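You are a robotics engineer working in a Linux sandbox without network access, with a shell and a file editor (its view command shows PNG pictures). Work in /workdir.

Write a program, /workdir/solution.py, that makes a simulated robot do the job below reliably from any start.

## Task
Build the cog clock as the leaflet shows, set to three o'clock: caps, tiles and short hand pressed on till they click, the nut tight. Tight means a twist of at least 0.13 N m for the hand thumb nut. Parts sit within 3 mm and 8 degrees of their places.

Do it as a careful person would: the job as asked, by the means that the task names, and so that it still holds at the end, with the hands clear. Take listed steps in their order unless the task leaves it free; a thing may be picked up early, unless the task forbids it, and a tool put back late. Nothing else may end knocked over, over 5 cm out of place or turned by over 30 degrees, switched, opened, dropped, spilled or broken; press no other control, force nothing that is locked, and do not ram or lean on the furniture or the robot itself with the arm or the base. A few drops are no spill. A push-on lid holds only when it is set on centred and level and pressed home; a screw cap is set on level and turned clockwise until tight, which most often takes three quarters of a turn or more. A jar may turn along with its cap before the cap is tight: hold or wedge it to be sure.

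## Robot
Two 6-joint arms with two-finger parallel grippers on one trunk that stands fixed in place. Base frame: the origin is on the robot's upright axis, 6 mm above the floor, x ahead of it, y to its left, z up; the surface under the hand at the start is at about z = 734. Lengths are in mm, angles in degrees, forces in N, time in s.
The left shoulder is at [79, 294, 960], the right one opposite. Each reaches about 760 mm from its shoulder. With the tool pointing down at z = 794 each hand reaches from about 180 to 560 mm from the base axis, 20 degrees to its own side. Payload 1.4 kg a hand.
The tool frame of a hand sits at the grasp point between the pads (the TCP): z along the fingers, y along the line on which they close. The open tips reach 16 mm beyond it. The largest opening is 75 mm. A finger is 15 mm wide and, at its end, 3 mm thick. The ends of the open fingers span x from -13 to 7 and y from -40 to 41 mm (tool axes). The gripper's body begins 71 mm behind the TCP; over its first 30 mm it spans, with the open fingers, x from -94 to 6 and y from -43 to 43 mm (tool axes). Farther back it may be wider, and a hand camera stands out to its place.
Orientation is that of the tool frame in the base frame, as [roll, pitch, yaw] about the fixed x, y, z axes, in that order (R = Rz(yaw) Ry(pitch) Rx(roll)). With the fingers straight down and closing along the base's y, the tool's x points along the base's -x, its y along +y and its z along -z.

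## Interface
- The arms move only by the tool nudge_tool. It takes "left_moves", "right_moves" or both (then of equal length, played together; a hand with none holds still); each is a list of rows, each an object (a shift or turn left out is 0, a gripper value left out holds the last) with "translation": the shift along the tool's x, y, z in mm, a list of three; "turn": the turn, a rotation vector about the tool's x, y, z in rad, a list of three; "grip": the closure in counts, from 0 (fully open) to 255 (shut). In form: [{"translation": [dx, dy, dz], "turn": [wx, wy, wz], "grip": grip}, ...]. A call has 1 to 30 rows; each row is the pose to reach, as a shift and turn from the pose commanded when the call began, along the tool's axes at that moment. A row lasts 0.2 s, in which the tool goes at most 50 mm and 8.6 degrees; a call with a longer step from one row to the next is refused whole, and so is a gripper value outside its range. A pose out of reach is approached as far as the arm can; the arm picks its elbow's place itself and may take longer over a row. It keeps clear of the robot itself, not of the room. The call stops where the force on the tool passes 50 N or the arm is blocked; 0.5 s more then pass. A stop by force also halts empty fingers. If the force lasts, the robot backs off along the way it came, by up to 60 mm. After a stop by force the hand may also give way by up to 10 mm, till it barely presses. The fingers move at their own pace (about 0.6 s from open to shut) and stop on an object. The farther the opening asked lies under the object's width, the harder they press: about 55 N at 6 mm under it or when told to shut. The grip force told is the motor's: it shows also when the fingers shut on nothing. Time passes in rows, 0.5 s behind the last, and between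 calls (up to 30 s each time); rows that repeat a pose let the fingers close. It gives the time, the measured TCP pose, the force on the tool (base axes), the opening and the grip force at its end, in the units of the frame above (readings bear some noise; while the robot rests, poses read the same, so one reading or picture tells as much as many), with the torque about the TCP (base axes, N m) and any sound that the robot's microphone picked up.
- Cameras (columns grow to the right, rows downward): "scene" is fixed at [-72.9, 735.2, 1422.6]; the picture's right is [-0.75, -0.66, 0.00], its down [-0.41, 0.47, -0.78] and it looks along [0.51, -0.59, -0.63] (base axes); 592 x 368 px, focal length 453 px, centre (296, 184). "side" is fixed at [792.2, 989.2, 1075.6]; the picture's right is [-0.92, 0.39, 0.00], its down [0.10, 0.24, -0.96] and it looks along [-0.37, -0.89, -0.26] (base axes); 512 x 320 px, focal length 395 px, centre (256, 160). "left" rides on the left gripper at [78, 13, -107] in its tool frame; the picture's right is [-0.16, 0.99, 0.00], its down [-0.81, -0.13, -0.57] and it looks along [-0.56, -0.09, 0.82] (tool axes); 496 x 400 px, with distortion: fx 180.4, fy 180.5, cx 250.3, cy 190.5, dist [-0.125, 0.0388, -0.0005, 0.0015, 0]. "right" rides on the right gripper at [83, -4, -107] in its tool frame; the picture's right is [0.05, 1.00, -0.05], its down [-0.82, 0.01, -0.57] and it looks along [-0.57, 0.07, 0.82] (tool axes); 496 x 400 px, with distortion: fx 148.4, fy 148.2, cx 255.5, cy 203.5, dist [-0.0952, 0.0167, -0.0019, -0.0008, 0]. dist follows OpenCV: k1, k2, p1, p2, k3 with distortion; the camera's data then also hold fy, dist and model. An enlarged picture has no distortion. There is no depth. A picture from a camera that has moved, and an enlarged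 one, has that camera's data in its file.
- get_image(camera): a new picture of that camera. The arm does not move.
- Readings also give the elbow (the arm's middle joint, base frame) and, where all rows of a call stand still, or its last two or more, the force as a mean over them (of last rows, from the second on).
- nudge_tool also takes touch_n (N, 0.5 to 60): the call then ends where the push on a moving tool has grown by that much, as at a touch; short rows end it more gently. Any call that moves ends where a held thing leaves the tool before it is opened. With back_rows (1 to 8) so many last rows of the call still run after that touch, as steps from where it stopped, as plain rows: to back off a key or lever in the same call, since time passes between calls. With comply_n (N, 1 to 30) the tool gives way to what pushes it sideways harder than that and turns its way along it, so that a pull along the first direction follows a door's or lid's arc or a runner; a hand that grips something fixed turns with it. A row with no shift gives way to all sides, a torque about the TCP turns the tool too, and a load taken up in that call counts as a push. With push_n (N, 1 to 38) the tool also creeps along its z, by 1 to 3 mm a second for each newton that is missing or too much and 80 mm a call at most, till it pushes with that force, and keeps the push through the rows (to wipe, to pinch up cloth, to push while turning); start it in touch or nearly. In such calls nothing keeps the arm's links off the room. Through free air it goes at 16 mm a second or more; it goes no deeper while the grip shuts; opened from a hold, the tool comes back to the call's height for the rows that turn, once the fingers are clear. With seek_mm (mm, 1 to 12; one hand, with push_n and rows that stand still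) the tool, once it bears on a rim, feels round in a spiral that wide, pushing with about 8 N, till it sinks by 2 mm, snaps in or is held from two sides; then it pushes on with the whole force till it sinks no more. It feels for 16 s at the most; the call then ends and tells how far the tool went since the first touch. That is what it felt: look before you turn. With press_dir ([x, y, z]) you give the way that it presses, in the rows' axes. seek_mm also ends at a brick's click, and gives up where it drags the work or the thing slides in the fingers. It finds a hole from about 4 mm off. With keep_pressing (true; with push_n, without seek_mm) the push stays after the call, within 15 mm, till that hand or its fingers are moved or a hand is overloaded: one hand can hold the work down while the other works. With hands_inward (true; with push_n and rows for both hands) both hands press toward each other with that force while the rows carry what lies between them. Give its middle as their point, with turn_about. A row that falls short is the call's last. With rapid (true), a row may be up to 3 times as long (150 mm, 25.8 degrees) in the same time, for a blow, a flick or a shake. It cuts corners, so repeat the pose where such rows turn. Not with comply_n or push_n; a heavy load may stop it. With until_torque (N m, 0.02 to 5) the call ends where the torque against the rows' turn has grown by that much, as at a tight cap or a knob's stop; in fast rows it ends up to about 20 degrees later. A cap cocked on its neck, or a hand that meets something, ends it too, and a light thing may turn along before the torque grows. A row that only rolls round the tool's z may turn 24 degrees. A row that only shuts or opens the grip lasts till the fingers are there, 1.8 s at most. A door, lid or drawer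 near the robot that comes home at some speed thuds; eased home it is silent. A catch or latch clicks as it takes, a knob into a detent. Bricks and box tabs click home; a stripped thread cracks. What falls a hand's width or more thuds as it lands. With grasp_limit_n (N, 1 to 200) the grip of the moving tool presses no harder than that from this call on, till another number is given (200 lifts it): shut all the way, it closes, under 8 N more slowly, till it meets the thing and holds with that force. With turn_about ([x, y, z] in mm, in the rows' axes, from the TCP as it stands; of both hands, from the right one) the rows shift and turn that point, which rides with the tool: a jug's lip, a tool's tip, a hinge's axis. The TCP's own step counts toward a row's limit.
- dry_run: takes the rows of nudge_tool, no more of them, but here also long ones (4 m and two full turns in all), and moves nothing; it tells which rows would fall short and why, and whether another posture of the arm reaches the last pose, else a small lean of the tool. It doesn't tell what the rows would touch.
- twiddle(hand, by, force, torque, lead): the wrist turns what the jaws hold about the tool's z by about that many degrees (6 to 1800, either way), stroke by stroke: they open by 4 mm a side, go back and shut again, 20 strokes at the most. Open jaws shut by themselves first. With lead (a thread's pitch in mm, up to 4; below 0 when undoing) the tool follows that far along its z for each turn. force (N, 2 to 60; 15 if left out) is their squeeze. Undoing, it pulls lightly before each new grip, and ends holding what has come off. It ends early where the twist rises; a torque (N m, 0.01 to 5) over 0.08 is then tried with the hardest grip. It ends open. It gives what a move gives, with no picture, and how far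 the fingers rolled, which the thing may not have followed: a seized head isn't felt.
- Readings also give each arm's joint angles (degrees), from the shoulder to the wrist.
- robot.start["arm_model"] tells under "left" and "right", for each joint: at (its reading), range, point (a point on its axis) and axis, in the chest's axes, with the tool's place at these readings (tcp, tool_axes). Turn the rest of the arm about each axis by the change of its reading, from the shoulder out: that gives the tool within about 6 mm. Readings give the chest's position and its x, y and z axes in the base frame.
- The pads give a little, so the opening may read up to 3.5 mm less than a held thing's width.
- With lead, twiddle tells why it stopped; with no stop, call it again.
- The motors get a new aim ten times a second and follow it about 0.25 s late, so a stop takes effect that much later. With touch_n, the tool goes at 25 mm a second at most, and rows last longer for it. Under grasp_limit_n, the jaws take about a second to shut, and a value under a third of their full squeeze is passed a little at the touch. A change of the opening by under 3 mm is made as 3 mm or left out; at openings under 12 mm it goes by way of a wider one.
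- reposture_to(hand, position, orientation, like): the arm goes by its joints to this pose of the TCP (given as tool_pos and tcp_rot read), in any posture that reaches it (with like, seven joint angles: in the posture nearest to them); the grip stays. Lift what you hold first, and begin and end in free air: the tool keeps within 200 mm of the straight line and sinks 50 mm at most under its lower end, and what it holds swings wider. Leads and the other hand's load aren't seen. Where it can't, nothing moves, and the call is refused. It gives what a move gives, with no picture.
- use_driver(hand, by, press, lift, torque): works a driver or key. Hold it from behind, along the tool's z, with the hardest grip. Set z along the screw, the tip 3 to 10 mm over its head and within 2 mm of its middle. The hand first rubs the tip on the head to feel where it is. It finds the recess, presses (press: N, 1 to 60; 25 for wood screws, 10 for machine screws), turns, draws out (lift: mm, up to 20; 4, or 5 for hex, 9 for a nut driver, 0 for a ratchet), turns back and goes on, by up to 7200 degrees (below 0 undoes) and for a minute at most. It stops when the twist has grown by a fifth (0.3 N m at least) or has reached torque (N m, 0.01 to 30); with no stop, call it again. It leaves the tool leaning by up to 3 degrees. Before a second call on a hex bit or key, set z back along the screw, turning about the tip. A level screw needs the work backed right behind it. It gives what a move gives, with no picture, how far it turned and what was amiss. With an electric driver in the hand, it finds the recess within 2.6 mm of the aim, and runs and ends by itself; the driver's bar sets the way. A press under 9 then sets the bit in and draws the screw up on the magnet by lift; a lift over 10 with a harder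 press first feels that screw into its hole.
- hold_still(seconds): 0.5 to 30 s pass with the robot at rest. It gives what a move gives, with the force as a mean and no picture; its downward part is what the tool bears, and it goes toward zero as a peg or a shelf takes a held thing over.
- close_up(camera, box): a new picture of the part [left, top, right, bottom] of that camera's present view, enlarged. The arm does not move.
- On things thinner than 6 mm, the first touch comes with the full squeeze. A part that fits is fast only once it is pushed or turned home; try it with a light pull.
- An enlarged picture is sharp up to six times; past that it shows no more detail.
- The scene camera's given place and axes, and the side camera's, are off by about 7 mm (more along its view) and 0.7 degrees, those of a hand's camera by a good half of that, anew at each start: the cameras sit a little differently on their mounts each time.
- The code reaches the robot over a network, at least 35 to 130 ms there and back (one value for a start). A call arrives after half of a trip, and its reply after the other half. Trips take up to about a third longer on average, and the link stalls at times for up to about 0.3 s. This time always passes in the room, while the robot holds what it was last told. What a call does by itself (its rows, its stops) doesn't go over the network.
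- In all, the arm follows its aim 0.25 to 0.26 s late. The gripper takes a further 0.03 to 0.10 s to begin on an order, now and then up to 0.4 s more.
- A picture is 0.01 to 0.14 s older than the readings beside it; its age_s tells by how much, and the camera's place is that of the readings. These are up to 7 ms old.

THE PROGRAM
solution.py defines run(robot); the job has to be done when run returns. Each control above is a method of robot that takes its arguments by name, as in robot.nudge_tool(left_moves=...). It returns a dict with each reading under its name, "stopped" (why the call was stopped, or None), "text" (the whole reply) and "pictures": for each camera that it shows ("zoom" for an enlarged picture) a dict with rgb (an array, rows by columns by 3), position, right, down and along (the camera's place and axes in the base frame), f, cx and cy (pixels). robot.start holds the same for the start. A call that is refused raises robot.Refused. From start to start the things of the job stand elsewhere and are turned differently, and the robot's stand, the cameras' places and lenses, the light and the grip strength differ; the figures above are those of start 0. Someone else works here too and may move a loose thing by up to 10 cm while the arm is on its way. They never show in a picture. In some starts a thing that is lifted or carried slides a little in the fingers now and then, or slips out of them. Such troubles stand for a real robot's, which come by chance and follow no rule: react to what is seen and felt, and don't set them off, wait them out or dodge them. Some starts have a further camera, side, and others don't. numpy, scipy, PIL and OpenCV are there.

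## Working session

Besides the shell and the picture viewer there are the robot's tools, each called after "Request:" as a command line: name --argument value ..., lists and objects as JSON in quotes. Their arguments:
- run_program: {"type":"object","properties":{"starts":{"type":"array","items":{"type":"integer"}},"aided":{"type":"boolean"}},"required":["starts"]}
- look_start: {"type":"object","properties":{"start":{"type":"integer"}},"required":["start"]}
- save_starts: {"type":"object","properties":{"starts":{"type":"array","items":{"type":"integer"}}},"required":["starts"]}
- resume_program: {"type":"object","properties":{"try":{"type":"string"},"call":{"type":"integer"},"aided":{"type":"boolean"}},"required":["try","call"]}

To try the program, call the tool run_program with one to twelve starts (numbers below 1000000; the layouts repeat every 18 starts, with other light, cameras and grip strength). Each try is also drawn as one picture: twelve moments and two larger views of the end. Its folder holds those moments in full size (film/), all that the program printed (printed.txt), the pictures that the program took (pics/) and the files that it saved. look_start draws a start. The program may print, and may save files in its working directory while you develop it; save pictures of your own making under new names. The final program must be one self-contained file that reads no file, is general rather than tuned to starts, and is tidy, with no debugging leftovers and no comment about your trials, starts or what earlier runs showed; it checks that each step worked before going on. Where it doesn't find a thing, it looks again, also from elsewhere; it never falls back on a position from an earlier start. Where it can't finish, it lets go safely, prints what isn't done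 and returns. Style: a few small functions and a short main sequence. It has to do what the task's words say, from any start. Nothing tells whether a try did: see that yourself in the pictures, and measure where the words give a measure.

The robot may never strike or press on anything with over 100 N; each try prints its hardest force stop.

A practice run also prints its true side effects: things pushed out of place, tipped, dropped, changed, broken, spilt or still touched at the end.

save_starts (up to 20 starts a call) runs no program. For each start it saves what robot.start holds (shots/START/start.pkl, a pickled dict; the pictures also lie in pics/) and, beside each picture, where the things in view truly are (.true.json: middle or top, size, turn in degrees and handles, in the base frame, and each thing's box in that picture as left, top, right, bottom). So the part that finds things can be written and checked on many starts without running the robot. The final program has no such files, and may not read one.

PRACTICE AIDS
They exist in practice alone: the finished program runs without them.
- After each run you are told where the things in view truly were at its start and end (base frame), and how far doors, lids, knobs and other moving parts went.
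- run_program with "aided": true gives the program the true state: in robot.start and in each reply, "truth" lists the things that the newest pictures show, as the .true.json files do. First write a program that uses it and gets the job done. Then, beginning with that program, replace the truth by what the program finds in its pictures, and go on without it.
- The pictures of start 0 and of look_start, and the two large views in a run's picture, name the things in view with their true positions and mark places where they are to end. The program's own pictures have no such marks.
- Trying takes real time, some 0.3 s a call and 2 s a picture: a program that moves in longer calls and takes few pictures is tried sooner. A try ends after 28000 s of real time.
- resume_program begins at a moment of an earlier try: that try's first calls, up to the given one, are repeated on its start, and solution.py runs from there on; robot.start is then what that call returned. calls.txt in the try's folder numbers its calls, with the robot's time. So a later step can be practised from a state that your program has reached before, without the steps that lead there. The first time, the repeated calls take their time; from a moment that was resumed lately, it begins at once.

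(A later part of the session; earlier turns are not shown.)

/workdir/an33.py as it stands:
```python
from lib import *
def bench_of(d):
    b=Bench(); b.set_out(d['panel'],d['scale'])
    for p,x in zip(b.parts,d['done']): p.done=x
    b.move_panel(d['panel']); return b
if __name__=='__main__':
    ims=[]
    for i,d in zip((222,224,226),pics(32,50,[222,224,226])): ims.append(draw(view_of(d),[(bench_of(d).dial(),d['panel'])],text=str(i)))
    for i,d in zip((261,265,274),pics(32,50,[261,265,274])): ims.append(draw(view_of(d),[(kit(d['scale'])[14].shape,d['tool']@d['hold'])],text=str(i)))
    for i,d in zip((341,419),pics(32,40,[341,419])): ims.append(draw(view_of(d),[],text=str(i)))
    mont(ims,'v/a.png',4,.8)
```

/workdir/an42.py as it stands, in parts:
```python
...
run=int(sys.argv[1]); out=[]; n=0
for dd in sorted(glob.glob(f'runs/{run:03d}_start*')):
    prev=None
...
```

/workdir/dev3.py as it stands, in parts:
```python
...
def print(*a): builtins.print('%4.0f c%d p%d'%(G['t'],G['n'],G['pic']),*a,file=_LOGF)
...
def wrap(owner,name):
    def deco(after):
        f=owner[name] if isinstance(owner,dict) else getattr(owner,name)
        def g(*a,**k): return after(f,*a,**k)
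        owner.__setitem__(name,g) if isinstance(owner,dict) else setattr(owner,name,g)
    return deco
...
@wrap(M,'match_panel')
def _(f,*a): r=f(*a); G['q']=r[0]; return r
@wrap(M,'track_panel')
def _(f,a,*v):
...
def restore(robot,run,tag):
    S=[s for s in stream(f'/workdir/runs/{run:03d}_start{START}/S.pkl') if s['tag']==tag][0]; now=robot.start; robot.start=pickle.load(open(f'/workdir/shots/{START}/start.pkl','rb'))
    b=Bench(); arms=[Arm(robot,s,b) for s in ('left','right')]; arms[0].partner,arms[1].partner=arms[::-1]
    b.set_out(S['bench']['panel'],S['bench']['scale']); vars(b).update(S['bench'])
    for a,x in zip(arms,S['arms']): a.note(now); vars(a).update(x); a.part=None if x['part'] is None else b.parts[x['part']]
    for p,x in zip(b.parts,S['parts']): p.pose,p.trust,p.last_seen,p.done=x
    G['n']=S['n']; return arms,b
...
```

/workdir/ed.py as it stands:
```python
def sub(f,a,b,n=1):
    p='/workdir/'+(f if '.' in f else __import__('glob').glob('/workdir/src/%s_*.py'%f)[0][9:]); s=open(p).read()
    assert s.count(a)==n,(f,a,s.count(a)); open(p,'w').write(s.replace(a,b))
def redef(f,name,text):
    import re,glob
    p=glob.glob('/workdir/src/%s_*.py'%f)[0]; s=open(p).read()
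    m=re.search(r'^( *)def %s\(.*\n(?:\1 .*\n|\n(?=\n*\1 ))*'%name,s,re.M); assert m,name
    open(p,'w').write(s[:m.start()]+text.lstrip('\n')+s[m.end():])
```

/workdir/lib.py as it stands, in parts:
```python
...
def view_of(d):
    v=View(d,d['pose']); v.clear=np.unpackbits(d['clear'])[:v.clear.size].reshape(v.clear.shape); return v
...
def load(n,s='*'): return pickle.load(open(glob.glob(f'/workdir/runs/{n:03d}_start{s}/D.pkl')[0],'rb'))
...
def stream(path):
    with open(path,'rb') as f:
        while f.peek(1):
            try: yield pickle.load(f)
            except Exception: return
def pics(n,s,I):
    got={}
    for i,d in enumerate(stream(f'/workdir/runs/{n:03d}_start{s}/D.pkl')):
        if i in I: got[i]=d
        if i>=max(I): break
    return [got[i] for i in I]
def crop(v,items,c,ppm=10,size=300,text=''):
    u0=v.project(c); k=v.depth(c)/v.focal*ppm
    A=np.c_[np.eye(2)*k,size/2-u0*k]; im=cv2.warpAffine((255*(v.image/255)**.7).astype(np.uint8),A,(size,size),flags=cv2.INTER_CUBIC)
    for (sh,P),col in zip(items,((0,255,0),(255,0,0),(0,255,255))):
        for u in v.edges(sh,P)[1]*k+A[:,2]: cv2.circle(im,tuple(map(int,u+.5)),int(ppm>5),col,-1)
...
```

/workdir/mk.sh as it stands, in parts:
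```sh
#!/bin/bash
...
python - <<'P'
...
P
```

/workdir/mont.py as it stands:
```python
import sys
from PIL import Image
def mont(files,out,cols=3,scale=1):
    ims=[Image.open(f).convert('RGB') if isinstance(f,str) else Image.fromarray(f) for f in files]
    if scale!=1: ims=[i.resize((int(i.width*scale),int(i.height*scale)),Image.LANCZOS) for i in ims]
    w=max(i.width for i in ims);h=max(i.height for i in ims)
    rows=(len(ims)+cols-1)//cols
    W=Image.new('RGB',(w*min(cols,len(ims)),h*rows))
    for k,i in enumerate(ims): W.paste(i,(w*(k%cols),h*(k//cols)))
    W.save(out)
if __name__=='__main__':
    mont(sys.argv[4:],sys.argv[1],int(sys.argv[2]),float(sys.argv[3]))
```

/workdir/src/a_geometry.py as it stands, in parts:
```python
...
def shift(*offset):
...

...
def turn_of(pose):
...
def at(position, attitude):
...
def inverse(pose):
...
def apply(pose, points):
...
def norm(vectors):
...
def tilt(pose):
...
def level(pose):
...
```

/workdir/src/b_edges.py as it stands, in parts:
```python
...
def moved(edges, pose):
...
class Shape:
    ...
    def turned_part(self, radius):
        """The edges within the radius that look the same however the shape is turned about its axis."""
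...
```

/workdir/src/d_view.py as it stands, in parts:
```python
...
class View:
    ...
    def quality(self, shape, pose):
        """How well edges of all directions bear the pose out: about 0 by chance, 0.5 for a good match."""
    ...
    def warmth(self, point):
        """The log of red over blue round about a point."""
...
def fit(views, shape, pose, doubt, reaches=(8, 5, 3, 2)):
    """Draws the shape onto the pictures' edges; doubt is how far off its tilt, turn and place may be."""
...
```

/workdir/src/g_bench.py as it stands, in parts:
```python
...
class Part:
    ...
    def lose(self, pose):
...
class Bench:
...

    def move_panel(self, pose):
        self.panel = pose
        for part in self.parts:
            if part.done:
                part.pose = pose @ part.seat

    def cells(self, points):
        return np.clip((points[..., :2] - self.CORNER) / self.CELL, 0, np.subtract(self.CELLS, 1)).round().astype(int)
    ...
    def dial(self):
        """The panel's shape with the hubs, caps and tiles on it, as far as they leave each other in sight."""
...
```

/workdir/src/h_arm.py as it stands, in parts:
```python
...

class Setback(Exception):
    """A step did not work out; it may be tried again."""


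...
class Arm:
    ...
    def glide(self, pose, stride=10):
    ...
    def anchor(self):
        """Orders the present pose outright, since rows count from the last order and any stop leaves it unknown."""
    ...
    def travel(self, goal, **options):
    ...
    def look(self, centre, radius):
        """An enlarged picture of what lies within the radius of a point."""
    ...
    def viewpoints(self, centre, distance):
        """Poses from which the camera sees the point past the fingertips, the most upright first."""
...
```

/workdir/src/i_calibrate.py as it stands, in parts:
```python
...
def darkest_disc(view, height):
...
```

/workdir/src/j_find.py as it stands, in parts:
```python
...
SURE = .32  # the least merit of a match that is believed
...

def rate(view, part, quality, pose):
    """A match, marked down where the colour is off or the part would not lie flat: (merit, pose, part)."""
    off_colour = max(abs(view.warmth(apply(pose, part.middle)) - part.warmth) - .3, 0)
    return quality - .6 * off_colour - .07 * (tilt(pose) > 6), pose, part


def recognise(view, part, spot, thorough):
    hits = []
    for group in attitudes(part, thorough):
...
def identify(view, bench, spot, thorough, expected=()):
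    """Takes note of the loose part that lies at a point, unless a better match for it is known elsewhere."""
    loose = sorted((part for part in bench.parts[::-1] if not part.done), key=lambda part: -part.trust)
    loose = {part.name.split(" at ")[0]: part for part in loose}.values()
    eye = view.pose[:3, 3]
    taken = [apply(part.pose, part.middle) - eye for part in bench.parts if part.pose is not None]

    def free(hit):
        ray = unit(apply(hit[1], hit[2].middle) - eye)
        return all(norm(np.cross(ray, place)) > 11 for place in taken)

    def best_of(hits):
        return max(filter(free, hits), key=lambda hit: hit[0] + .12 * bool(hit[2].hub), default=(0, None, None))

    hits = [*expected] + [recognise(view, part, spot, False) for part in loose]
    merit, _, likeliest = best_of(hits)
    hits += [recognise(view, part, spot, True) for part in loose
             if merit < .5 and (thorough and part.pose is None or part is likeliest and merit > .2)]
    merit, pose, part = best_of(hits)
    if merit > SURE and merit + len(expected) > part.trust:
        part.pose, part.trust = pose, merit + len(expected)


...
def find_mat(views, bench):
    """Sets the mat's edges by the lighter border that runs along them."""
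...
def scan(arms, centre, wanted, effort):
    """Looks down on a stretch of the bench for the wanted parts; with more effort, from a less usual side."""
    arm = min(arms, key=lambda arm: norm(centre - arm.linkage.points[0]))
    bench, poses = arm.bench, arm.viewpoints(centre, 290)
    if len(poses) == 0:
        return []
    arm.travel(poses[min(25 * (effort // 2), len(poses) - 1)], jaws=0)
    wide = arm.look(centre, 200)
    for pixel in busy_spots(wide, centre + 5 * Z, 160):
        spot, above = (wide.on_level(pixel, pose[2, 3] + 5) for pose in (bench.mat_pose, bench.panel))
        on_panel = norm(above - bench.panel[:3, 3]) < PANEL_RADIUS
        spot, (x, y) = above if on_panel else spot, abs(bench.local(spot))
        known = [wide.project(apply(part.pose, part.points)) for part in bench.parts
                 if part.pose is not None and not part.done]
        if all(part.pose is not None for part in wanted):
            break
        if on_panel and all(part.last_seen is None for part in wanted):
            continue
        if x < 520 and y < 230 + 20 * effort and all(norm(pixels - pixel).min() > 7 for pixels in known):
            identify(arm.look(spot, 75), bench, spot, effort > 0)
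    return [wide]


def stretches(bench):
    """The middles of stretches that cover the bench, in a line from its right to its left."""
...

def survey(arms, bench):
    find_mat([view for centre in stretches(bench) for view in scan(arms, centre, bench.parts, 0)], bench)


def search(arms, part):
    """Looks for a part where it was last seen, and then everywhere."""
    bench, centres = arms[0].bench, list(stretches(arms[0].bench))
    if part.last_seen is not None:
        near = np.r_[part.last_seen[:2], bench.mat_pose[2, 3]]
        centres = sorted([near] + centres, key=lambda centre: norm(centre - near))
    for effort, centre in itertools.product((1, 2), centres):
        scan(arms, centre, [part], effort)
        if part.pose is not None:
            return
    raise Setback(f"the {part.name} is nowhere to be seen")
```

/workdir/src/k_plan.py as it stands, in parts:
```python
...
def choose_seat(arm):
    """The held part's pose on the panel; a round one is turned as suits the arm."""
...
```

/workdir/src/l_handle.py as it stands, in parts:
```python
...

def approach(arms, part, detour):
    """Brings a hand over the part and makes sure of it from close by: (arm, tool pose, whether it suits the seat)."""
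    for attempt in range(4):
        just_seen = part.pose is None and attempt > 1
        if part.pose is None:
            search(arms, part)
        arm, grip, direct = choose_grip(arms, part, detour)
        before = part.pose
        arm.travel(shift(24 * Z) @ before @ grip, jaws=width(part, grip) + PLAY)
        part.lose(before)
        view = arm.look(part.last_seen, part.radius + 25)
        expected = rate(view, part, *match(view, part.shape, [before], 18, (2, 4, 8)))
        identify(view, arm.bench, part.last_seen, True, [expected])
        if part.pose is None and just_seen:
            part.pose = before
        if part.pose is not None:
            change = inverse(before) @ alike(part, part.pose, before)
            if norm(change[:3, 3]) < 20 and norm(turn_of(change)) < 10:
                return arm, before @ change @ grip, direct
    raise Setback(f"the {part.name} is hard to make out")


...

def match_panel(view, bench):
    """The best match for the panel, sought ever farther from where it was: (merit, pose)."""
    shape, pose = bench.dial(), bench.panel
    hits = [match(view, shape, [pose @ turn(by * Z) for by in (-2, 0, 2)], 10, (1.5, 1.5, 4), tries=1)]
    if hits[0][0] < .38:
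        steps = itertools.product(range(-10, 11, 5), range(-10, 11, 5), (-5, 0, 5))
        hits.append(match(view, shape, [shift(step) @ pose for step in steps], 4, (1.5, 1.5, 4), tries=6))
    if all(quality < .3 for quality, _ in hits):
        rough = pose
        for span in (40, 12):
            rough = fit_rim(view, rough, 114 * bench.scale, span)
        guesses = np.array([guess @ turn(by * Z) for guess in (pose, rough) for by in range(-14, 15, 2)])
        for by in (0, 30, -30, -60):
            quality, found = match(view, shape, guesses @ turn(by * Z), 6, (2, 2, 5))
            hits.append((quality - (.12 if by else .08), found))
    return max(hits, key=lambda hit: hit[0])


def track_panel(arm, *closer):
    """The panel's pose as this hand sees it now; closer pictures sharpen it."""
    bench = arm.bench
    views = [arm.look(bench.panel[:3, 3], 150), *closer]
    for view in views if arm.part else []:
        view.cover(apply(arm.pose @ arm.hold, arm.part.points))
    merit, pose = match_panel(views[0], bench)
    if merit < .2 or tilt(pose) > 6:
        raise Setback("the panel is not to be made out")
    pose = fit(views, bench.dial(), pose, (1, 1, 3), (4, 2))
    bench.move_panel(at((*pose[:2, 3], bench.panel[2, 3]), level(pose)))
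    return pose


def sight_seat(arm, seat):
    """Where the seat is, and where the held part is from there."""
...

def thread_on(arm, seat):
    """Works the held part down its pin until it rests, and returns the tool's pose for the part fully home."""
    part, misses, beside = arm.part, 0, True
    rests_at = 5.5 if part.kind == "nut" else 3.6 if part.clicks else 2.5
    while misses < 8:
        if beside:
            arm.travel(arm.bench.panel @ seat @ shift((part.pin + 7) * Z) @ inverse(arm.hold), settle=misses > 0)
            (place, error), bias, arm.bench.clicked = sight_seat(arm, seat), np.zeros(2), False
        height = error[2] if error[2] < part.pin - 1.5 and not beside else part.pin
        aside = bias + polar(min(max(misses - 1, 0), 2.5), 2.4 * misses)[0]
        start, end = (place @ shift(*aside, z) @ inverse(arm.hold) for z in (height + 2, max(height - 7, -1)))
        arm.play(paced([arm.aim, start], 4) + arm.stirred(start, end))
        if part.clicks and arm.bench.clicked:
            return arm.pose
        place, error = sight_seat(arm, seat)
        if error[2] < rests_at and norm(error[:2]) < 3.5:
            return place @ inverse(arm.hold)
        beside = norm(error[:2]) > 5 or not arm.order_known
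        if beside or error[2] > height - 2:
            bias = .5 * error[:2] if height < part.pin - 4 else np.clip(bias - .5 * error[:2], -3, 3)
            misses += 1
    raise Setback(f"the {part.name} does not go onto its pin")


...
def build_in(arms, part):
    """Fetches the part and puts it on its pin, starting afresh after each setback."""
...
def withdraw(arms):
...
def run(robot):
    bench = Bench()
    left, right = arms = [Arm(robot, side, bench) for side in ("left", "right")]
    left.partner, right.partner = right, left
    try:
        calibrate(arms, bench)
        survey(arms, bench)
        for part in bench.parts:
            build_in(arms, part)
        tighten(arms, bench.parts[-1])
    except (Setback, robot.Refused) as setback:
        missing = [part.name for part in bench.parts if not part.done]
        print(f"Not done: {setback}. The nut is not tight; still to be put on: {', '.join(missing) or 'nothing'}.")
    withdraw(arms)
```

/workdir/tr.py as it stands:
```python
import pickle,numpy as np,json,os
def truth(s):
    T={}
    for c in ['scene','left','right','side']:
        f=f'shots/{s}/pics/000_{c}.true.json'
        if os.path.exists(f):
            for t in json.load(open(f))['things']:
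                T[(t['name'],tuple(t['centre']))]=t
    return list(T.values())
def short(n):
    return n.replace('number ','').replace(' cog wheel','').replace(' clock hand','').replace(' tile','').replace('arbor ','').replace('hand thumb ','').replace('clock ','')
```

View /workdir/v/a.png

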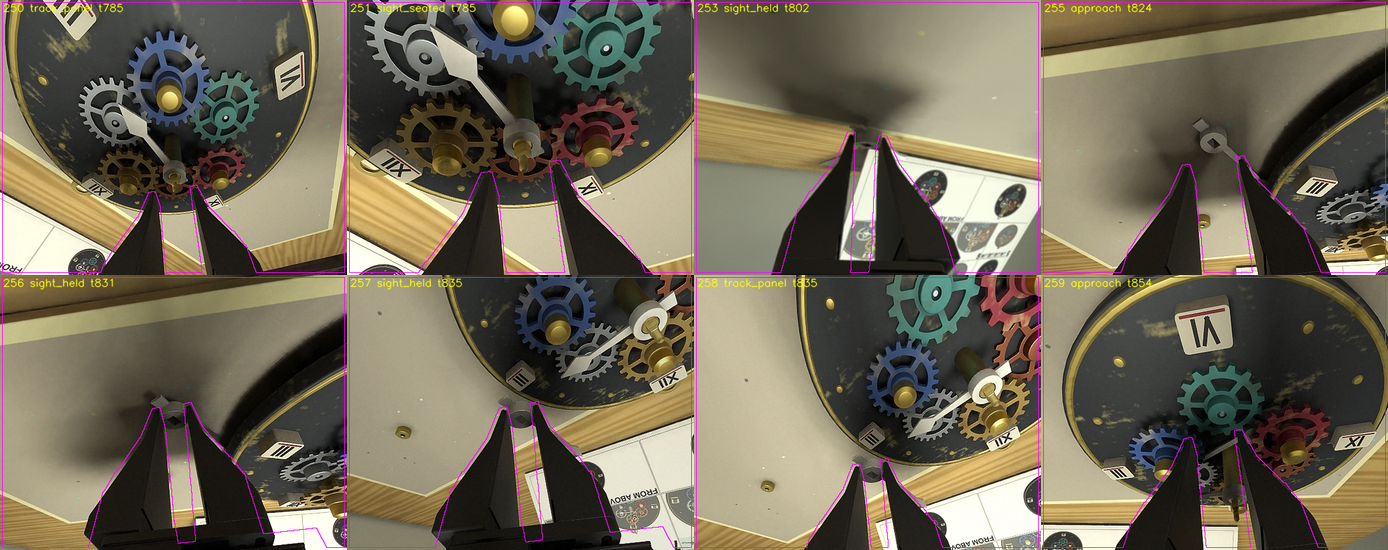

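View /workdir/runs/042_start86/film.png

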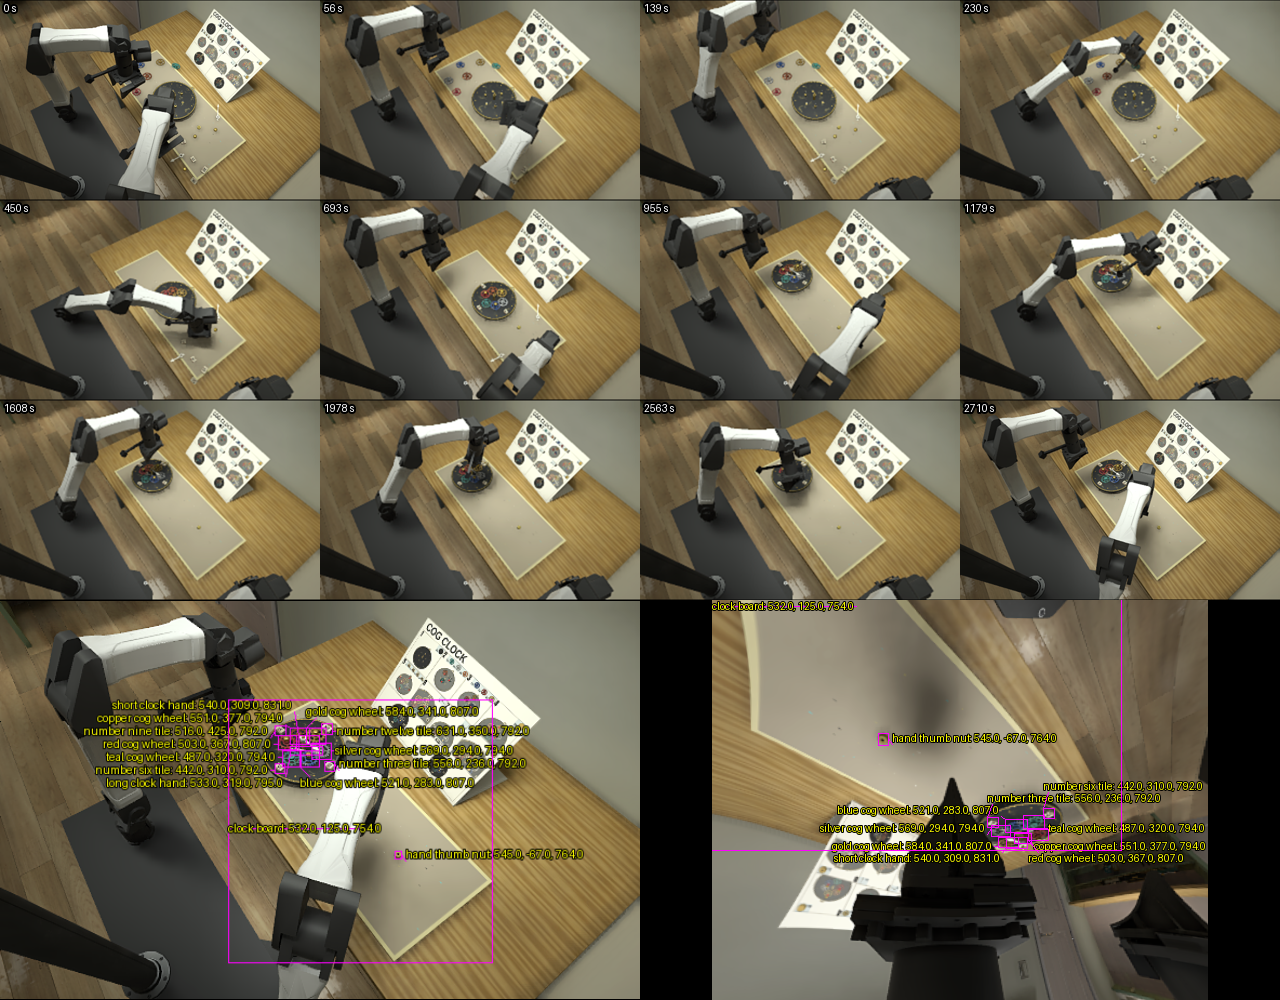

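```bash
cd /workdir && cat > an43.py <<'E'
from an33 import *
ims=[]
for i,d in zip((252,253,254,255),pics(42,86,[252,253,254,255])):
    b=bench_of(d); part=b.parts[14]; v=view_of(d)
    if d['part']: P=d['tool']@d['hold']; q=0
    else: q,P,_=recognise(v,part,d['centre'],False)
    print(i,'%.2f'%q,P[:3,3],turn_of(P),'gap to rim %.1f'%(norm(apply(P,part.points)[:,:2]-b.panel[:2,3]).min()-120*b.scale))
    ims.append(crop(v,[(part.shape,P)],apply(P,20*X),2.6,380,str(i)))
for i,d in zip((35,189,470,471),pics(42,88,[35,189,470,471])):
    b=bench_of(d); v=view_of(d); hs=[recognise(v,b.parts[k],d['centre'],t) for k in (6,15) for t in (False,True)]
    print(i,[('%.2f'%h[0],h[2].name,round(tilt(h[1])),'%.2f'%v.warmth(apply(h[1],h[2].middle))) for h in hs])
    ims.append(crop(v,[],d['centre'],7,380,str(i)))
mont(ims,'v/a.png',4,1)
E
python3 an43.py
```

```text
252 0.28 [673.53 -53.82 780.35] [ 0.29  0.16 80.94] gap to rim 70.6
253 0.00 [660.83 -66.84 773.09] [-0.72 -0.6  45.08] gap to rim 113.5
254 0.41 [430.21 -31.69 762.59] [-0.33 -0.2  33.3 ] gap to rim 11.5
255 0.41 [427.65 -33.17 763.29] [-0.46  0.05 32.5 ] gap to rim 14.4
35 [('0.62', 'cap at 4', 0, '0.57'), ('0.59', 'cap at 4', 5, '0.57'), ('0.26', 'nut', 0, '0.58'), ('0.28', 'nut', 4, '0.57')]
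189 [('0.41', 'cap at 4', 0, '0.62'), ('0.44', 'cap at 4', 2, '0.62'), ('0.46', 'nut', 0, '0.61'), ('0.46', 'nut', 2, '0.61')]
470 [('0.34', 'cap at 4', 0, '0.53'), ('0.50', 'cap at 4', 178, '0.54'), ('0.50', 'nut', 1, '0.54'), ('0.50', 'nut', 1, '0.54')]
471 [('0.25', 'cap at 4', 0, '0.48'), ('0.46', 'cap at 4', 175, '0.51'), ('0.52', 'nut', 0, '0.51'), ('0.52', 'nut', 1, '0.51')]
```

View /workdir/v/a.png

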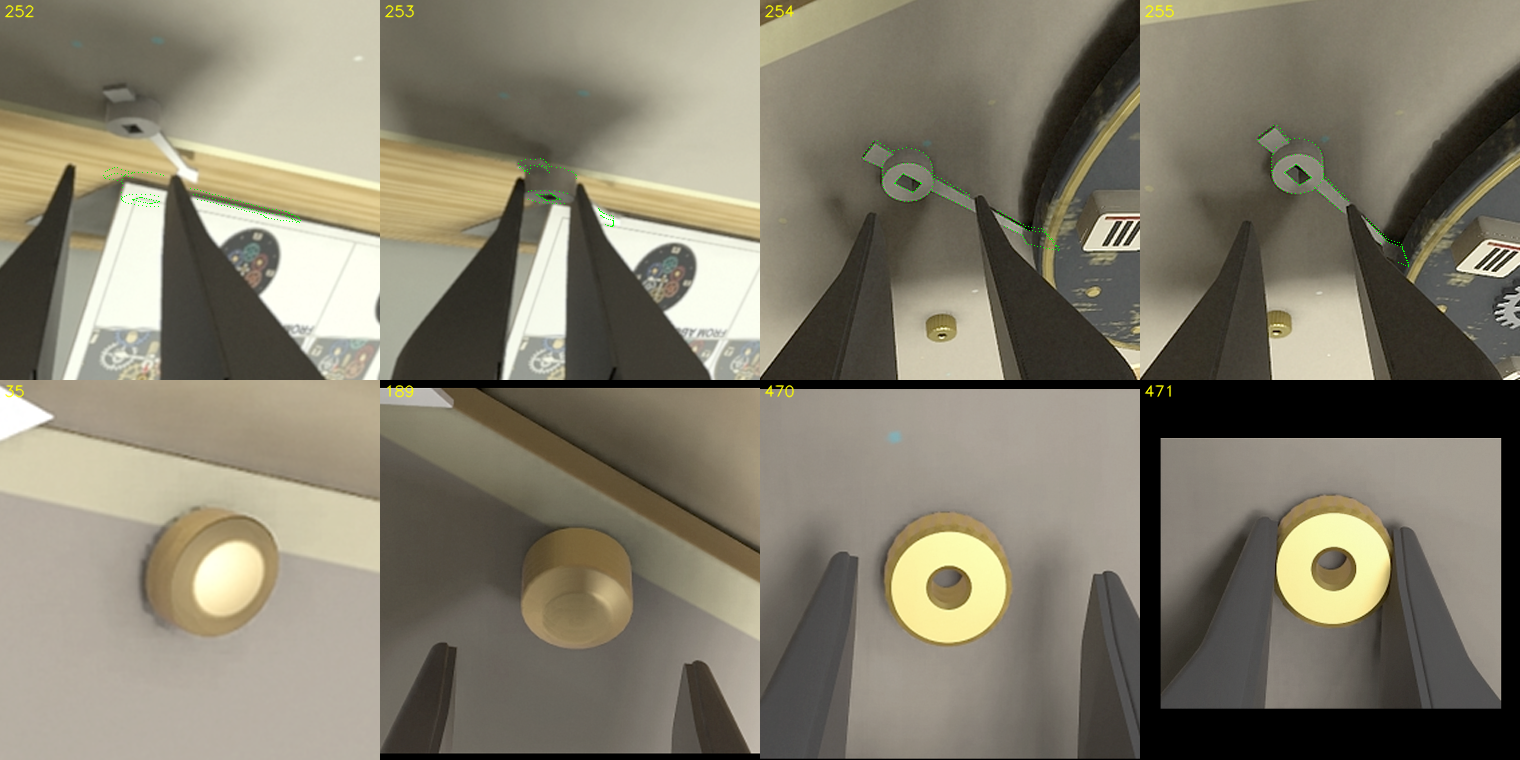

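```bash
cd /workdir && cat > an44.py <<'E'
from an33 import *
ims=[]
for i,d in zip((250,256,258,259),pics(42,86,[250,256,258,259])):
    b=bench_of(d); v=view_of(d); P0=b.panel; best=(0,P0)
    for dy in ((0,) if i<257 else range(60,220,30)):
        b.move_panel(shift(0,dy,0)@P0); h=match_panel(v,b)
        if h[0]>best[0]: best=h
    print(i,'%.2f'%best[0],(best[1]-P0)[:3,3],turn_of(best[1]@inverse(P0)))
E
python3 an44.py; grep -B2 -A3 "panel 0.* \[ *-\?[0-9][0-9]\.\|panel 0.* \[.* -\?[0-9][0-9]\.[0-9 ]" runs/03[27]_start*/log.txt | grep -v "END\|TIGHT" | cut -c6-140 | head -20; grep -A9 "left the tool" runs/042_start82/log.txt | grep -v "  no \[" | cut -c1-120 | head -30
```

```text
250 0.44 [ 1.47 -0.14  1.52] [ 0.39 -0.27  0.  ]
256 0.06 [ 8.53 -3.25  2.61] [-0.28  0.63 -0.43]
258 0.47 [10.32 85.79 -0.3 ] [0.13 0.05 3.48]
259 0.39 [-11.57 202.99  -2.27] [ 0.95  0.1  11.79]
032_start50/log.txt- 666 c484 p220   held 0.59 vis 1.0 open 28.9/15.4 28.6/53.8 [-0.2  0.  -0.1  0.2 -0.3 -0.5]
032_start50/log.txt- 666 c484 p220   seatcost 2.9 j4 42
032_start50/log.txt: 670 c487 p222   panel 0.10 [-5.3  3.4 13.2]
032_start50/log.txt- 670 c487 p222   seat 0.49 0.10 [ 25.4 -10.3  12.4  -5.    1.4 -13.6] F [ 5.7 -1.6 10.4]
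032_start50/log.txt- 677 c489 p223   held vis 0.4 open 28.9/15.4 28.6/53.7 [0. 0. 0. 0. 0. 0.]
032_start50/log.txt: 677 c490 p224   panel 0.21 [  4.8  -1.5 -13.2]
032_start50/log.txt- 677 c490 p224   seat 0.00 0.21 [-27.1  -4.7   6.3   3.2  -1.1  12.9] F [-6.6  2.4 -0.2]
032_start50/log.txt- 684 c493 p226   panel 0.10 [0. 0. 0.]
032_start50/log.txt- 684 c493 p226 Trying again: the panel is not to be made out.

032_start50/log.txt- 731 c520 p234   press [12] clicked
032_start50/log.txt- 739 c525 p236   confirm 0.00 [0. 0. 0.] tilt 0 yaw -0.1
032_start50/log.txt: 742 c527 p237   panel 0.24 [-4.2 13.3  0.5]
032_start50/log.txt- 742 c528 p238   confirm 0.63 [-0.2 -0.4  0.8] tilt 0 yaw 0.1
032_start50/log.txt- 742 c528 p238 PART short hand
032_start50/log.txt- 742 c528 p238  plan left lean 15/15 j4 52 direct cost 5.3
 205 c141 p87    ! nudge_tool stopped in row 7 (left hand): the held thing left the tool; the commanded pose is now the 
 205 c141 p87 Trying again: stopped in row 7 (left hand): the held thing left the tool; the commanded pose is now the me
 205 c141 p87 Trying again: the silver cog is not in the fingers.
 205 c141 p87  search silver cog [410.1 250.5 812.9]
 209 c146 p89   id silver cog [367. 296.] z-4.4 tilt 1 ( silver cog 0.62 nut 0.24 )
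 209 c146 p89  plan left lean 15/15 j4 130 direct cost 0.2
 214 c148 p90   id silver cog [366. 296.] z-4.3 tilt 1 ( silver cog 0.48 silver cog 0.48 )
 220 c152 p90   creep [-2.1 -1.5  0.5] 3 [ 0.7  0.4 -0.2] F [-2.3 -0.4  0.6]
 223 c155 p91   held 0.29 0.29 0.29 vis 1.0 open 15.6/10.0 15.3/60.0 [ 0.4  0.1  0.5 -0.2  0.   0.1]
 223 c155 p91   seatcost 0.4 j4 50
 228 c158 p93   seat 0.44 0.44 [ 1.2 -0.8 17.7 -0.2 -0.7  0.3] F [0.8 0.  2.1]
--
 643 c435 p200    ! nudge_tool stopped in row 7 (right hand): the held thing left the tool; the commanded pose is now th
 643 c435 p200 Trying again: stopped in row 7 (right hand): the held thing left the tool; the commanded pose is now the 
 643 c435 p200 Trying again: the tile III is not in the fingers.
 643 c435 p200  search tile III [ 358.6 -252.2  794.4]
 649 c440 p202   id tile III [ 342. -275.] z-2.5 tilt 0 ( tile III 0.64 tile XII 0.34 )
 649 c440 p202  plan right lean 5/5 j4 130 direct cost 0.6
 655 c442 p203   id tile III [ 341. -276.] z-2.9 tilt 1 ( tile III 0.64 tile III 0.63 )
 659 c446 p203   creep [-1.8  1.7  0.2] 3 [ 0.4 -0.  -0.2] F [-2.4  0.6  0.2]
 663 c449 p204   held 0.64 0.64 vis 1.0 open 19.3/12.9 18.8/59.8 [ 0.6  0.   0.5  0.1  0.2 -0.1]
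 663 c449 p204   seatcost 0.2 j4 87
 667 c452 p206   seat 0.66 0.42 [-1.1  0.6 14.8  0.4 -0.3 -0.3] F [-0.4  0.   1.6]
```

```bash
cd /workdir && cat > an45.py <<'E'
# close looks at caps and nuts (label = part being built in)
from lib import *
out=[]
for run in (32,37,42):
  for dd in sorted(glob.glob(f'runs/{run:03d}_start*')):
    for i,d in enumerate(stream(dd+'/D.pkl')):
        if i>400: break
        if d['tag']=='approach':
            k=d['done'].index(False)
            if k in (6,7,8,15): d['id']=(run,dd.split('start')[1],i); d['k']=k; out.append(d)
pickle.dump(out,open('an45.pkl','wb')); print(len(out))
E
python3 an45.py; cat > an46.py <<'E'
from an33 import *
R={'cap':[],'nut':[]}
for d in pickle.load(open('an45.pkl','rb')):
    b=bench_of(d); v=view_of(d); c,n=[recognise(v,b.parts[k],d['centre'],False) for k in (6,15)]
    hole=v.quality(n[2].shape.turned_part(4),n[1])
    R[b.parts[d['k']].kind].append((c[0],n[0],hole,d['id']))
for k,r in R.items():
    r.sort(key=lambda x:(x[0]-x[1])*(1 if k=='cap' else -1)); a=np.array([x[:3] for x in r]); print(k,len(r),a.mean(0),'hole',np.sort(a[:,2])[[0,1,2,-4,-3,-2,-1]])
    for x in r[:9]: print('  cap %.2f nut %.2f hole %.2f'%x[:3],x[3])
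E
python3 an46.py
```

```text
150
cap 120 [0.48 0.38 0.06] hole [-0.18 -0.16 -0.15  0.21  0.22  0.26  0.26]
  cap 0.41 nut 0.46 hole 0.19 (42, '88', 189)
  cap 0.46 nut 0.46 hole 0.10 (37, '64', 183)
  cap 0.47 nut 0.47 hole 0.09 (37, '58', 152)
  cap 0.31 nut 0.31 hole -0.04 (37, '71', 169)
  cap 0.44 nut 0.43 hole 0.07 (37, '57', 188)
  cap 0.48 nut 0.46 hole 0.12 (32, '48', 156)
  cap 0.42 nut 0.41 hole -0.09 (37, '61', 137)
  cap 0.47 nut 0.45 hole 0.07 (37, '60', 162)
  cap 0.39 nut 0.37 hole -0.09 (37, '71', 156)
nut 30 [0.35 0.53 0.45] hole [0.05 0.09 0.36 0.55 0.55 0.58 0.59]
  cap 0.05 nut 0.09 hole 0.09 (37, '62', 288)
  cap 0.47 nut 0.53 hole 0.41 (32, '44', 261)
  cap 0.46 nut 0.52 hole 0.36 (37, '68', 265)
  cap 0.47 nut 0.54 hole 0.39 (32, '50', 287)
  cap 0.42 nut 0.50 hole 0.46 (37, '71', 259)
  cap 0.48 nut 0.56 hole 0.46 (32, '38', 256)
  cap 0.46 nut 0.55 hole 0.44 (37, '62', 291)
  cap 0.49 nut 0.58 hole 0.47 (37, '57', 270)
  cap 0.45 nut 0.54 hole 0.46 (37, '56', 301)
```

```bash
cd /workdir && cat > e38.py <<'E'
from ed import *
redef('j','rate','''
def rate(view, part, quality, pose):
    """A match, marked down for a wrong colour, a slant, or a nut without its hole: (merit, pose, part)."""
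    off_colour = max(abs(view.warmth(apply(pose, part.middle)) - part.warmth) - .3, 0)
    if part.kind == "nut" and tilt(pose) < 35:
        quality -= np.clip(.33 - view.quality(part.shape.turned_part(4), pose), 0, .15)
    return quality - .6 * off_colour - .07 * (tilt(pose) > 6), pose, part
''')
sub('j','''        return max(filter(free, hits), key=lambda hit: hit[0] + .12 * bool(hit[2].hub), default=(0, None, None))
''','''        return max(filter(free, hits), default=(0, None, None),
                   key=lambda hit: hit[0] + .12 * bool(hit[2].hub) + .05 * (hit[2].pose is None))
''')
sub('j','''    if merit > SURE and merit + len(expected) > part.trust:
        part.pose, part.trust = pose, merit + len(expected)''','''    if merit > SURE and merit > part.trust:
        part.pose, part.trust = pose, merit''')
redef('j','survey','''
def survey(arms, bench):
    """Looks over the whole bench, taking no loose part's place for granted."""
    for part in bench.parts:
        if not part.done:
            part.pose, part.trust = None, 0
    find_mat([view for centre in stretches(bench) for view in scan(arms, centre, bench.parts, 0)], bench)
''')
sub('j','''        if on_panel and all(part.last_seen is None for part in wanted):''','''        if on_panel and (effort == 0 or wanted[0].last_seen is None):''')
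sub('j','''    for effort, centre in itertools.product((1, 2), centres):
        scan(arms, centre, [part], effort)
        if part.pose is not None:
            return
    raise Setback(f"the {part.name} is nowhere to be seen")''','''    for _ in range(2):
        for effort, centre in itertools.product((1, 2), centres):
            scan(arms, centre, [part], effort)
            if part.pose is not None:
                return
        survey(arms, bench)
    if part.pose is None:
        raise Failure(f"the {part.name} is nowhere to be seen")''')
sub('h','''class Setback(Exception):
''','''class Failure(Exception):
    """The job cannot be finished."""


class Setback(Failure):
''')
sub('l','''    except (Setback, robot.Refused) as setback:
        missing = [part.name for part in bench.parts if not part.done]
        print(f"Not done: {setback}.''','''    except (Failure, robot.Refused) as failure:
        missing = [part.name for part in bench.parts if not part.done]
        print(f"Not done: {failure}.''')
redef('g','move_panel','''
    def move_panel(self, pose):
        self.panel = at((*pose[:2, 3], self.panel[2, 3]), level(pose))
        for part in self.parts:
            if part.done:
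                part.pose = self.panel @ part.seat
''')
sub('l','''def match_panel(view, bench):
    """The best match for the panel, sought ever farther from where it was: (merit, pose)."""
    shape, pose = bench.dial(), bench.panel
''','''def match_panel(view, bench, pose):
    """The panel's pose, sought ever farther from the expected one, or None."""
    shape = bench.dial()
''')
sub('l','''            hits.append((quality - (.12 if by else .08), found))
    return max(hits, key=lambda hit: hit[0])
''','''            hits.append((quality - (.12 if by else .08), found))
    merit, pose = max(hits, key=lambda hit: hit[0])
    return pose if merit > .2 and tilt(pose) < 6 else None


def follow_panel(arm):
    """Rises and looks round for a panel that has been moved."""
    bench = arm.bench
    arm.glide(shift(60 * Z) @ arm.aim)
    for viewpoint in arm.viewpoints(bench.panel[:3, 3], 330)[:60:20]:
        arm.travel(viewpoint)
        centre = darkest_disc(arm.look(bench.panel[:3, 3], 350), bench.panel[2, 3])
        pose = match_panel(arm.look(centre, 170), bench, at(centre, bench.panel))
        if pose is not None:
            return bench.move_panel(pose)
''')
sub('l','''    merit, pose = match_panel(views[0], bench)
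    if merit < .2 or tilt(pose) > 6:
        raise Setback("the panel is not to be made out")
    pose = fit(views, bench.dial(), pose, (1, 1, 3), (4, 2))
    bench.move_panel(at((*pose[:2, 3], bench.panel[2, 3]), level(pose)))
''','''    pose = match_panel(views[0], bench, bench.panel)
    if pose is None:
        follow_panel(arm)
        raise Setback("the panel was not to be seen at its place")
    pose = fit(views, bench.dial(), pose, (1, 1, 3), (4, 2))
    bench.move_panel(pose)
''')
sub('l','''        if beside:
            arm.travel(arm.bench.panel @ seat @ shift((part.pin + 7) * Z) @ inverse(arm.hold), settle=misses > 0)
            (place, error), bias, arm.bench.clicked = sight_seat(arm, seat), np.zeros(2), False
''','''        if beside:
            (place, error), bias, arm.bench.clicked = hover(arm, seat, misses > 0), np.zeros(2), False
''')
sub('l','''def thread_on(arm, seat):''','''def hover(arm, seat, settle):
    """Brings the held part over its pin, and tells where the seat is and where the part is from there."""
    for _ in range(3):
        arm.travel(arm.bench.panel @ seat @ shift((arm.part.pin + 7) * Z) @ inverse(arm.hold), settle=settle)
        place, error = sight_seat(arm, seat)
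        if norm(error[:2]) < 15:
            return place, error
    raise Setback(f"the {arm.part.name} does not come over its pin")


def thread_on(arm, seat):''')
sub('dev3.py','''def _(f,*a): r=f(*a); G['q']=r[0]; return r
@wrap(M,'track_panel')''','''def _(f,*a): G['qs']=[]; r=f(*a); G['q']=max(q for q,_ in G['qs']); return r
@wrap(M,'track_panel')''')
E
python3 e38.py; cat > t28.py <<'E'
def main(robot):
    arms,b=restore(robot,42,'long hand'); L,R=arms
    d=[d for i,d in zip(range(257),stream('/workdir/runs/042_start86/D.pkl'))][-1]; p=b.parts[14]
    for a in arms: a.order,a.order_known=a.reading,False
    L.parked,R.parked,L.jaws,L.part,L.hold=False,True,0,p,d['hold']; p.lose(L.pose@L.hold)
    seat,_=choose_seat(L)
    # same trip, but 70 mm higher: nothing of the robot can touch the panel
    L.glide(shift(70*Z)@L.aim); L.anchor(); L.glide(shift(70*Z)@L.aim)
    L.glide(b.panel@seat@shift(90*Z)@inverse(L.hold),25)
    try: track_panel(L); print('panel in place')
    except Setback as e: print(e)
    for p in b.parts[-2:]: build_in(arms,p)
    withdraw(arms)
E
./mk.sh t28.py
```

```text
1695 lines
```

Request:
save_starts --starts '[86,88,82,78,87]'

```text
shots/86: start.pkl, pics/000_scene.true.json, pics/000_right.true.json, pics/000_left.true.json, pics/000_side.true.json
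shots/88: start.pkl, pics/000_scene.true.json, pics/000_right.true.json, pics/000_left.true.json, pics/000_side.true.json
shots/82: start.pkl, pics/000_scene.true.json, pics/000_right.true.json, pics/000_left.true.json, pics/000_side.true.json
shots/78: start.pkl, pics/000_scene.true.json, pics/000_right.true.json, pics/000_left.true.json, pics/000_side.true.json
shots/87: start.pkl, pics/000_scene.true.json, pics/000_right.true.json, pics/000_left.true.json, pics/000_side.true.json
```

Request:
resume_program --try "042_start86" --call 549

```text
start 86: the program ran to its end; ended at 921 s after 60 calls; force stops 0; side effects: none; picture: runs/044_start86/film.png
truly, at the start (base frame, mm): copper cog wheel middle [516.0, 353.0, 765.0], turned -136.0 degrees; silver cog wheel middle [411.0, 388.0, 765.0], turned -19.0 degrees; teal cog wheel middle [705.0, 320.0, 761.0], turned -27.0 degrees; gold cog wheel middle [643.0, 397.0, 765.0], turned 110.0 degrees; red cog wheel middle [407.0, 295.0, 765.0], turned 173.0 degrees; blue cog wheel middle [532.0, 450.0, 765.0], turned 79.0 degrees; long clock hand middle [685.0, -57.0, 763.0], turned 44.0 degrees; arbor cap middle [499.0, -92.0, 765.0], turned -91.0 degrees; arbor cap middle [603.0, -124.0, 765.0], turned -154.0 degrees; arbor cap middle [364.0, -180.0, 755.0], turned -99.0 degrees; number twelve tile middle [429.0, -234.0, 764.0], turned -166.0 degrees; number three tile middle [435.0, -80.0, 764.0], turned -28.0 degrees; number six tile middle [419.0, -170.0, 764.0], turned -95.0 degrees; number nine tile middle [365.0, -241.0, 759.0], turned 100.0 degrees; short clock hand middle [364.0, -122.0, 764.0], turned 172.0 degrees; hand thumb nut middle [545.0, -67.0, 764.0], turned -179.0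 degrees
truly, at the end (base frame, mm): copper cog wheel middle [534.0, 143.0, 794.0], turned 171.0 degrees; silver cog wheel middle [496.0, 68.0, 794.0], turned -79.0 degrees; teal cog wheel middle [450.0, 138.0, 794.0], turned -92.0 degrees; gold cog wheel middle [537.0, 94.0, 807.0], turned 62.0 degrees; red cog wheel middle [491.0, 166.0, 807.0], turned 137.0 degrees; blue cog wheel middle [452.0, 90.0, 807.0], turned 6.0 degrees; long clock hand middle [524.0, 101.0, 835.0], turned -27.0 degrees; arbor cap middle [491.0, 166.0, 818.0], turned -87.0 degrees; arbor cap middle [453.0, 89.0, 818.0], turned -133.0 degrees; number twelve tile middle [580.0, 73.0, 792.0], turned -117.0 degrees; number three tile middle [450.0, 30.0, 792.0], turned -116.0 degrees; number six tile middle [408.0, 160.0, 792.0], turned -117.0 degrees; number nine tile middle [537.0, 203.0, 792.0], turned -117.0 degrees; short clock hand middle [484.0, 97.0, 831.0], turned -117.0 degrees; hand thumb nut middle [494.0, 116.0, 853.0], turned -167.0 degrees; clock panel middle [503.0, 112.0, 805.0], turned -117.0 degrees
```

```bash
cd /workdir && cut -c1-130 $(ls -d runs/*_start86 | tail -1)/log.txt | head -50
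```

```text
   0 c527 p-1   seatcost 0.3 j4 57
 839 c532 p0   panel 0.53 [  7.1 -35.8 -25.8]
 839 c532 p0 panel in place
 839 c532 p0 PART long hand
 854 c536 p0  set down long hand [421.2 395.8 766.9]
 854 c536 p0  plan left lean 10/10 j4 106 direct cost 0.1
 858 c538 p1   id long hand [421. 397.] z-3.1 tilt 1 ( long hand 0.56 long hand 0.56 )
 860 c540 p1   creep [-1.4 -1.1  1.4] 1 [-0.8 -0.8  0.4] F [-4.5 -1.1  1.8]
 864 c543 p2   held 0.49 0.49 vis 1.0 open 16.8/14.6 16.8/52.3 [ 0.  -0.   0.   0.   0.3  0.8]
 864 c543 p2   seatcost 0.1 j4 63
 868 c546 p4   panel 0.52 [ 9.5 -9.6 -0.5]
 868 c546 p4   seat 0.47 0.52 [ 8.8 10.6 26.5  0.3  0.   0.7] F [-0.2  0.1  2.2]
 874 c549 p6   seat 0.42 0.54 [-1.2  3.7 15.4  0.5 -0.2 -0. ] F [-1.1  0.8  6.7]
 879 c552 p8   seat 0.43 0.55 [ 1.5 -1.7 15.1 -0.  -0.5 -0.1] F [-6.8  2.8  5. ]
 883 c555 p10   seat 0.36 0.54 [-1.2 -0.9  7.2 -0.   0.2 -0.1] F [ 6.3 -1.7  3.2]
 887 c558 p12   seat 0.34 0.54 [ 1.4 -0.3  2.1  0.1 -0.3 -0. ] F [-7.2  3.4 -1. ]
 890 c562 p14   confirm 0.38 [0.2 0.2 1.2] tilt 11 yaw -0.2
 890 c562 p14 PART nut
 890 c562 p14  plan left lean 30/30 j4 46 direct cost 2.2
 895 c564 p15   id nut [543. -56.] z+0.9 tilt 0 ( nut 0.51 nut 0.51 )
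 903 c573 p15   creep [-0.1 -1.5  1.1] 8 [ 1.3 -1.2  1.4] F [-8.3  6.5  0.5]
 906 c576 p16   held 0.47 0.47 vis 1.0 open 15.6/10.3 14.9/55.4 [ 0.1  0.1  0.2 -0.   0.1  0.1]
 906 c576 p16   seatcost 1.3 j4 100
 909 c579 p18   seat 0.49 0.47 [-3.   2.5 16.9  0.1  0.2  0.2] F [-0.1 -1.5  1.9]
 913 c582 p20   seat 0.39 0.49 [-0.2  0.7  5.2  0.2  0.3  0.2] F [-4.5  1.4  6. ]
 916 c586 p22   confirm 0.41 [0.1 0.4 4.9] tilt 0 
 920 c587 p22 END real 143 s, in calls 125, cpu 19 rss 263 panel moved [  9.5 -43.2 -26.6]
```

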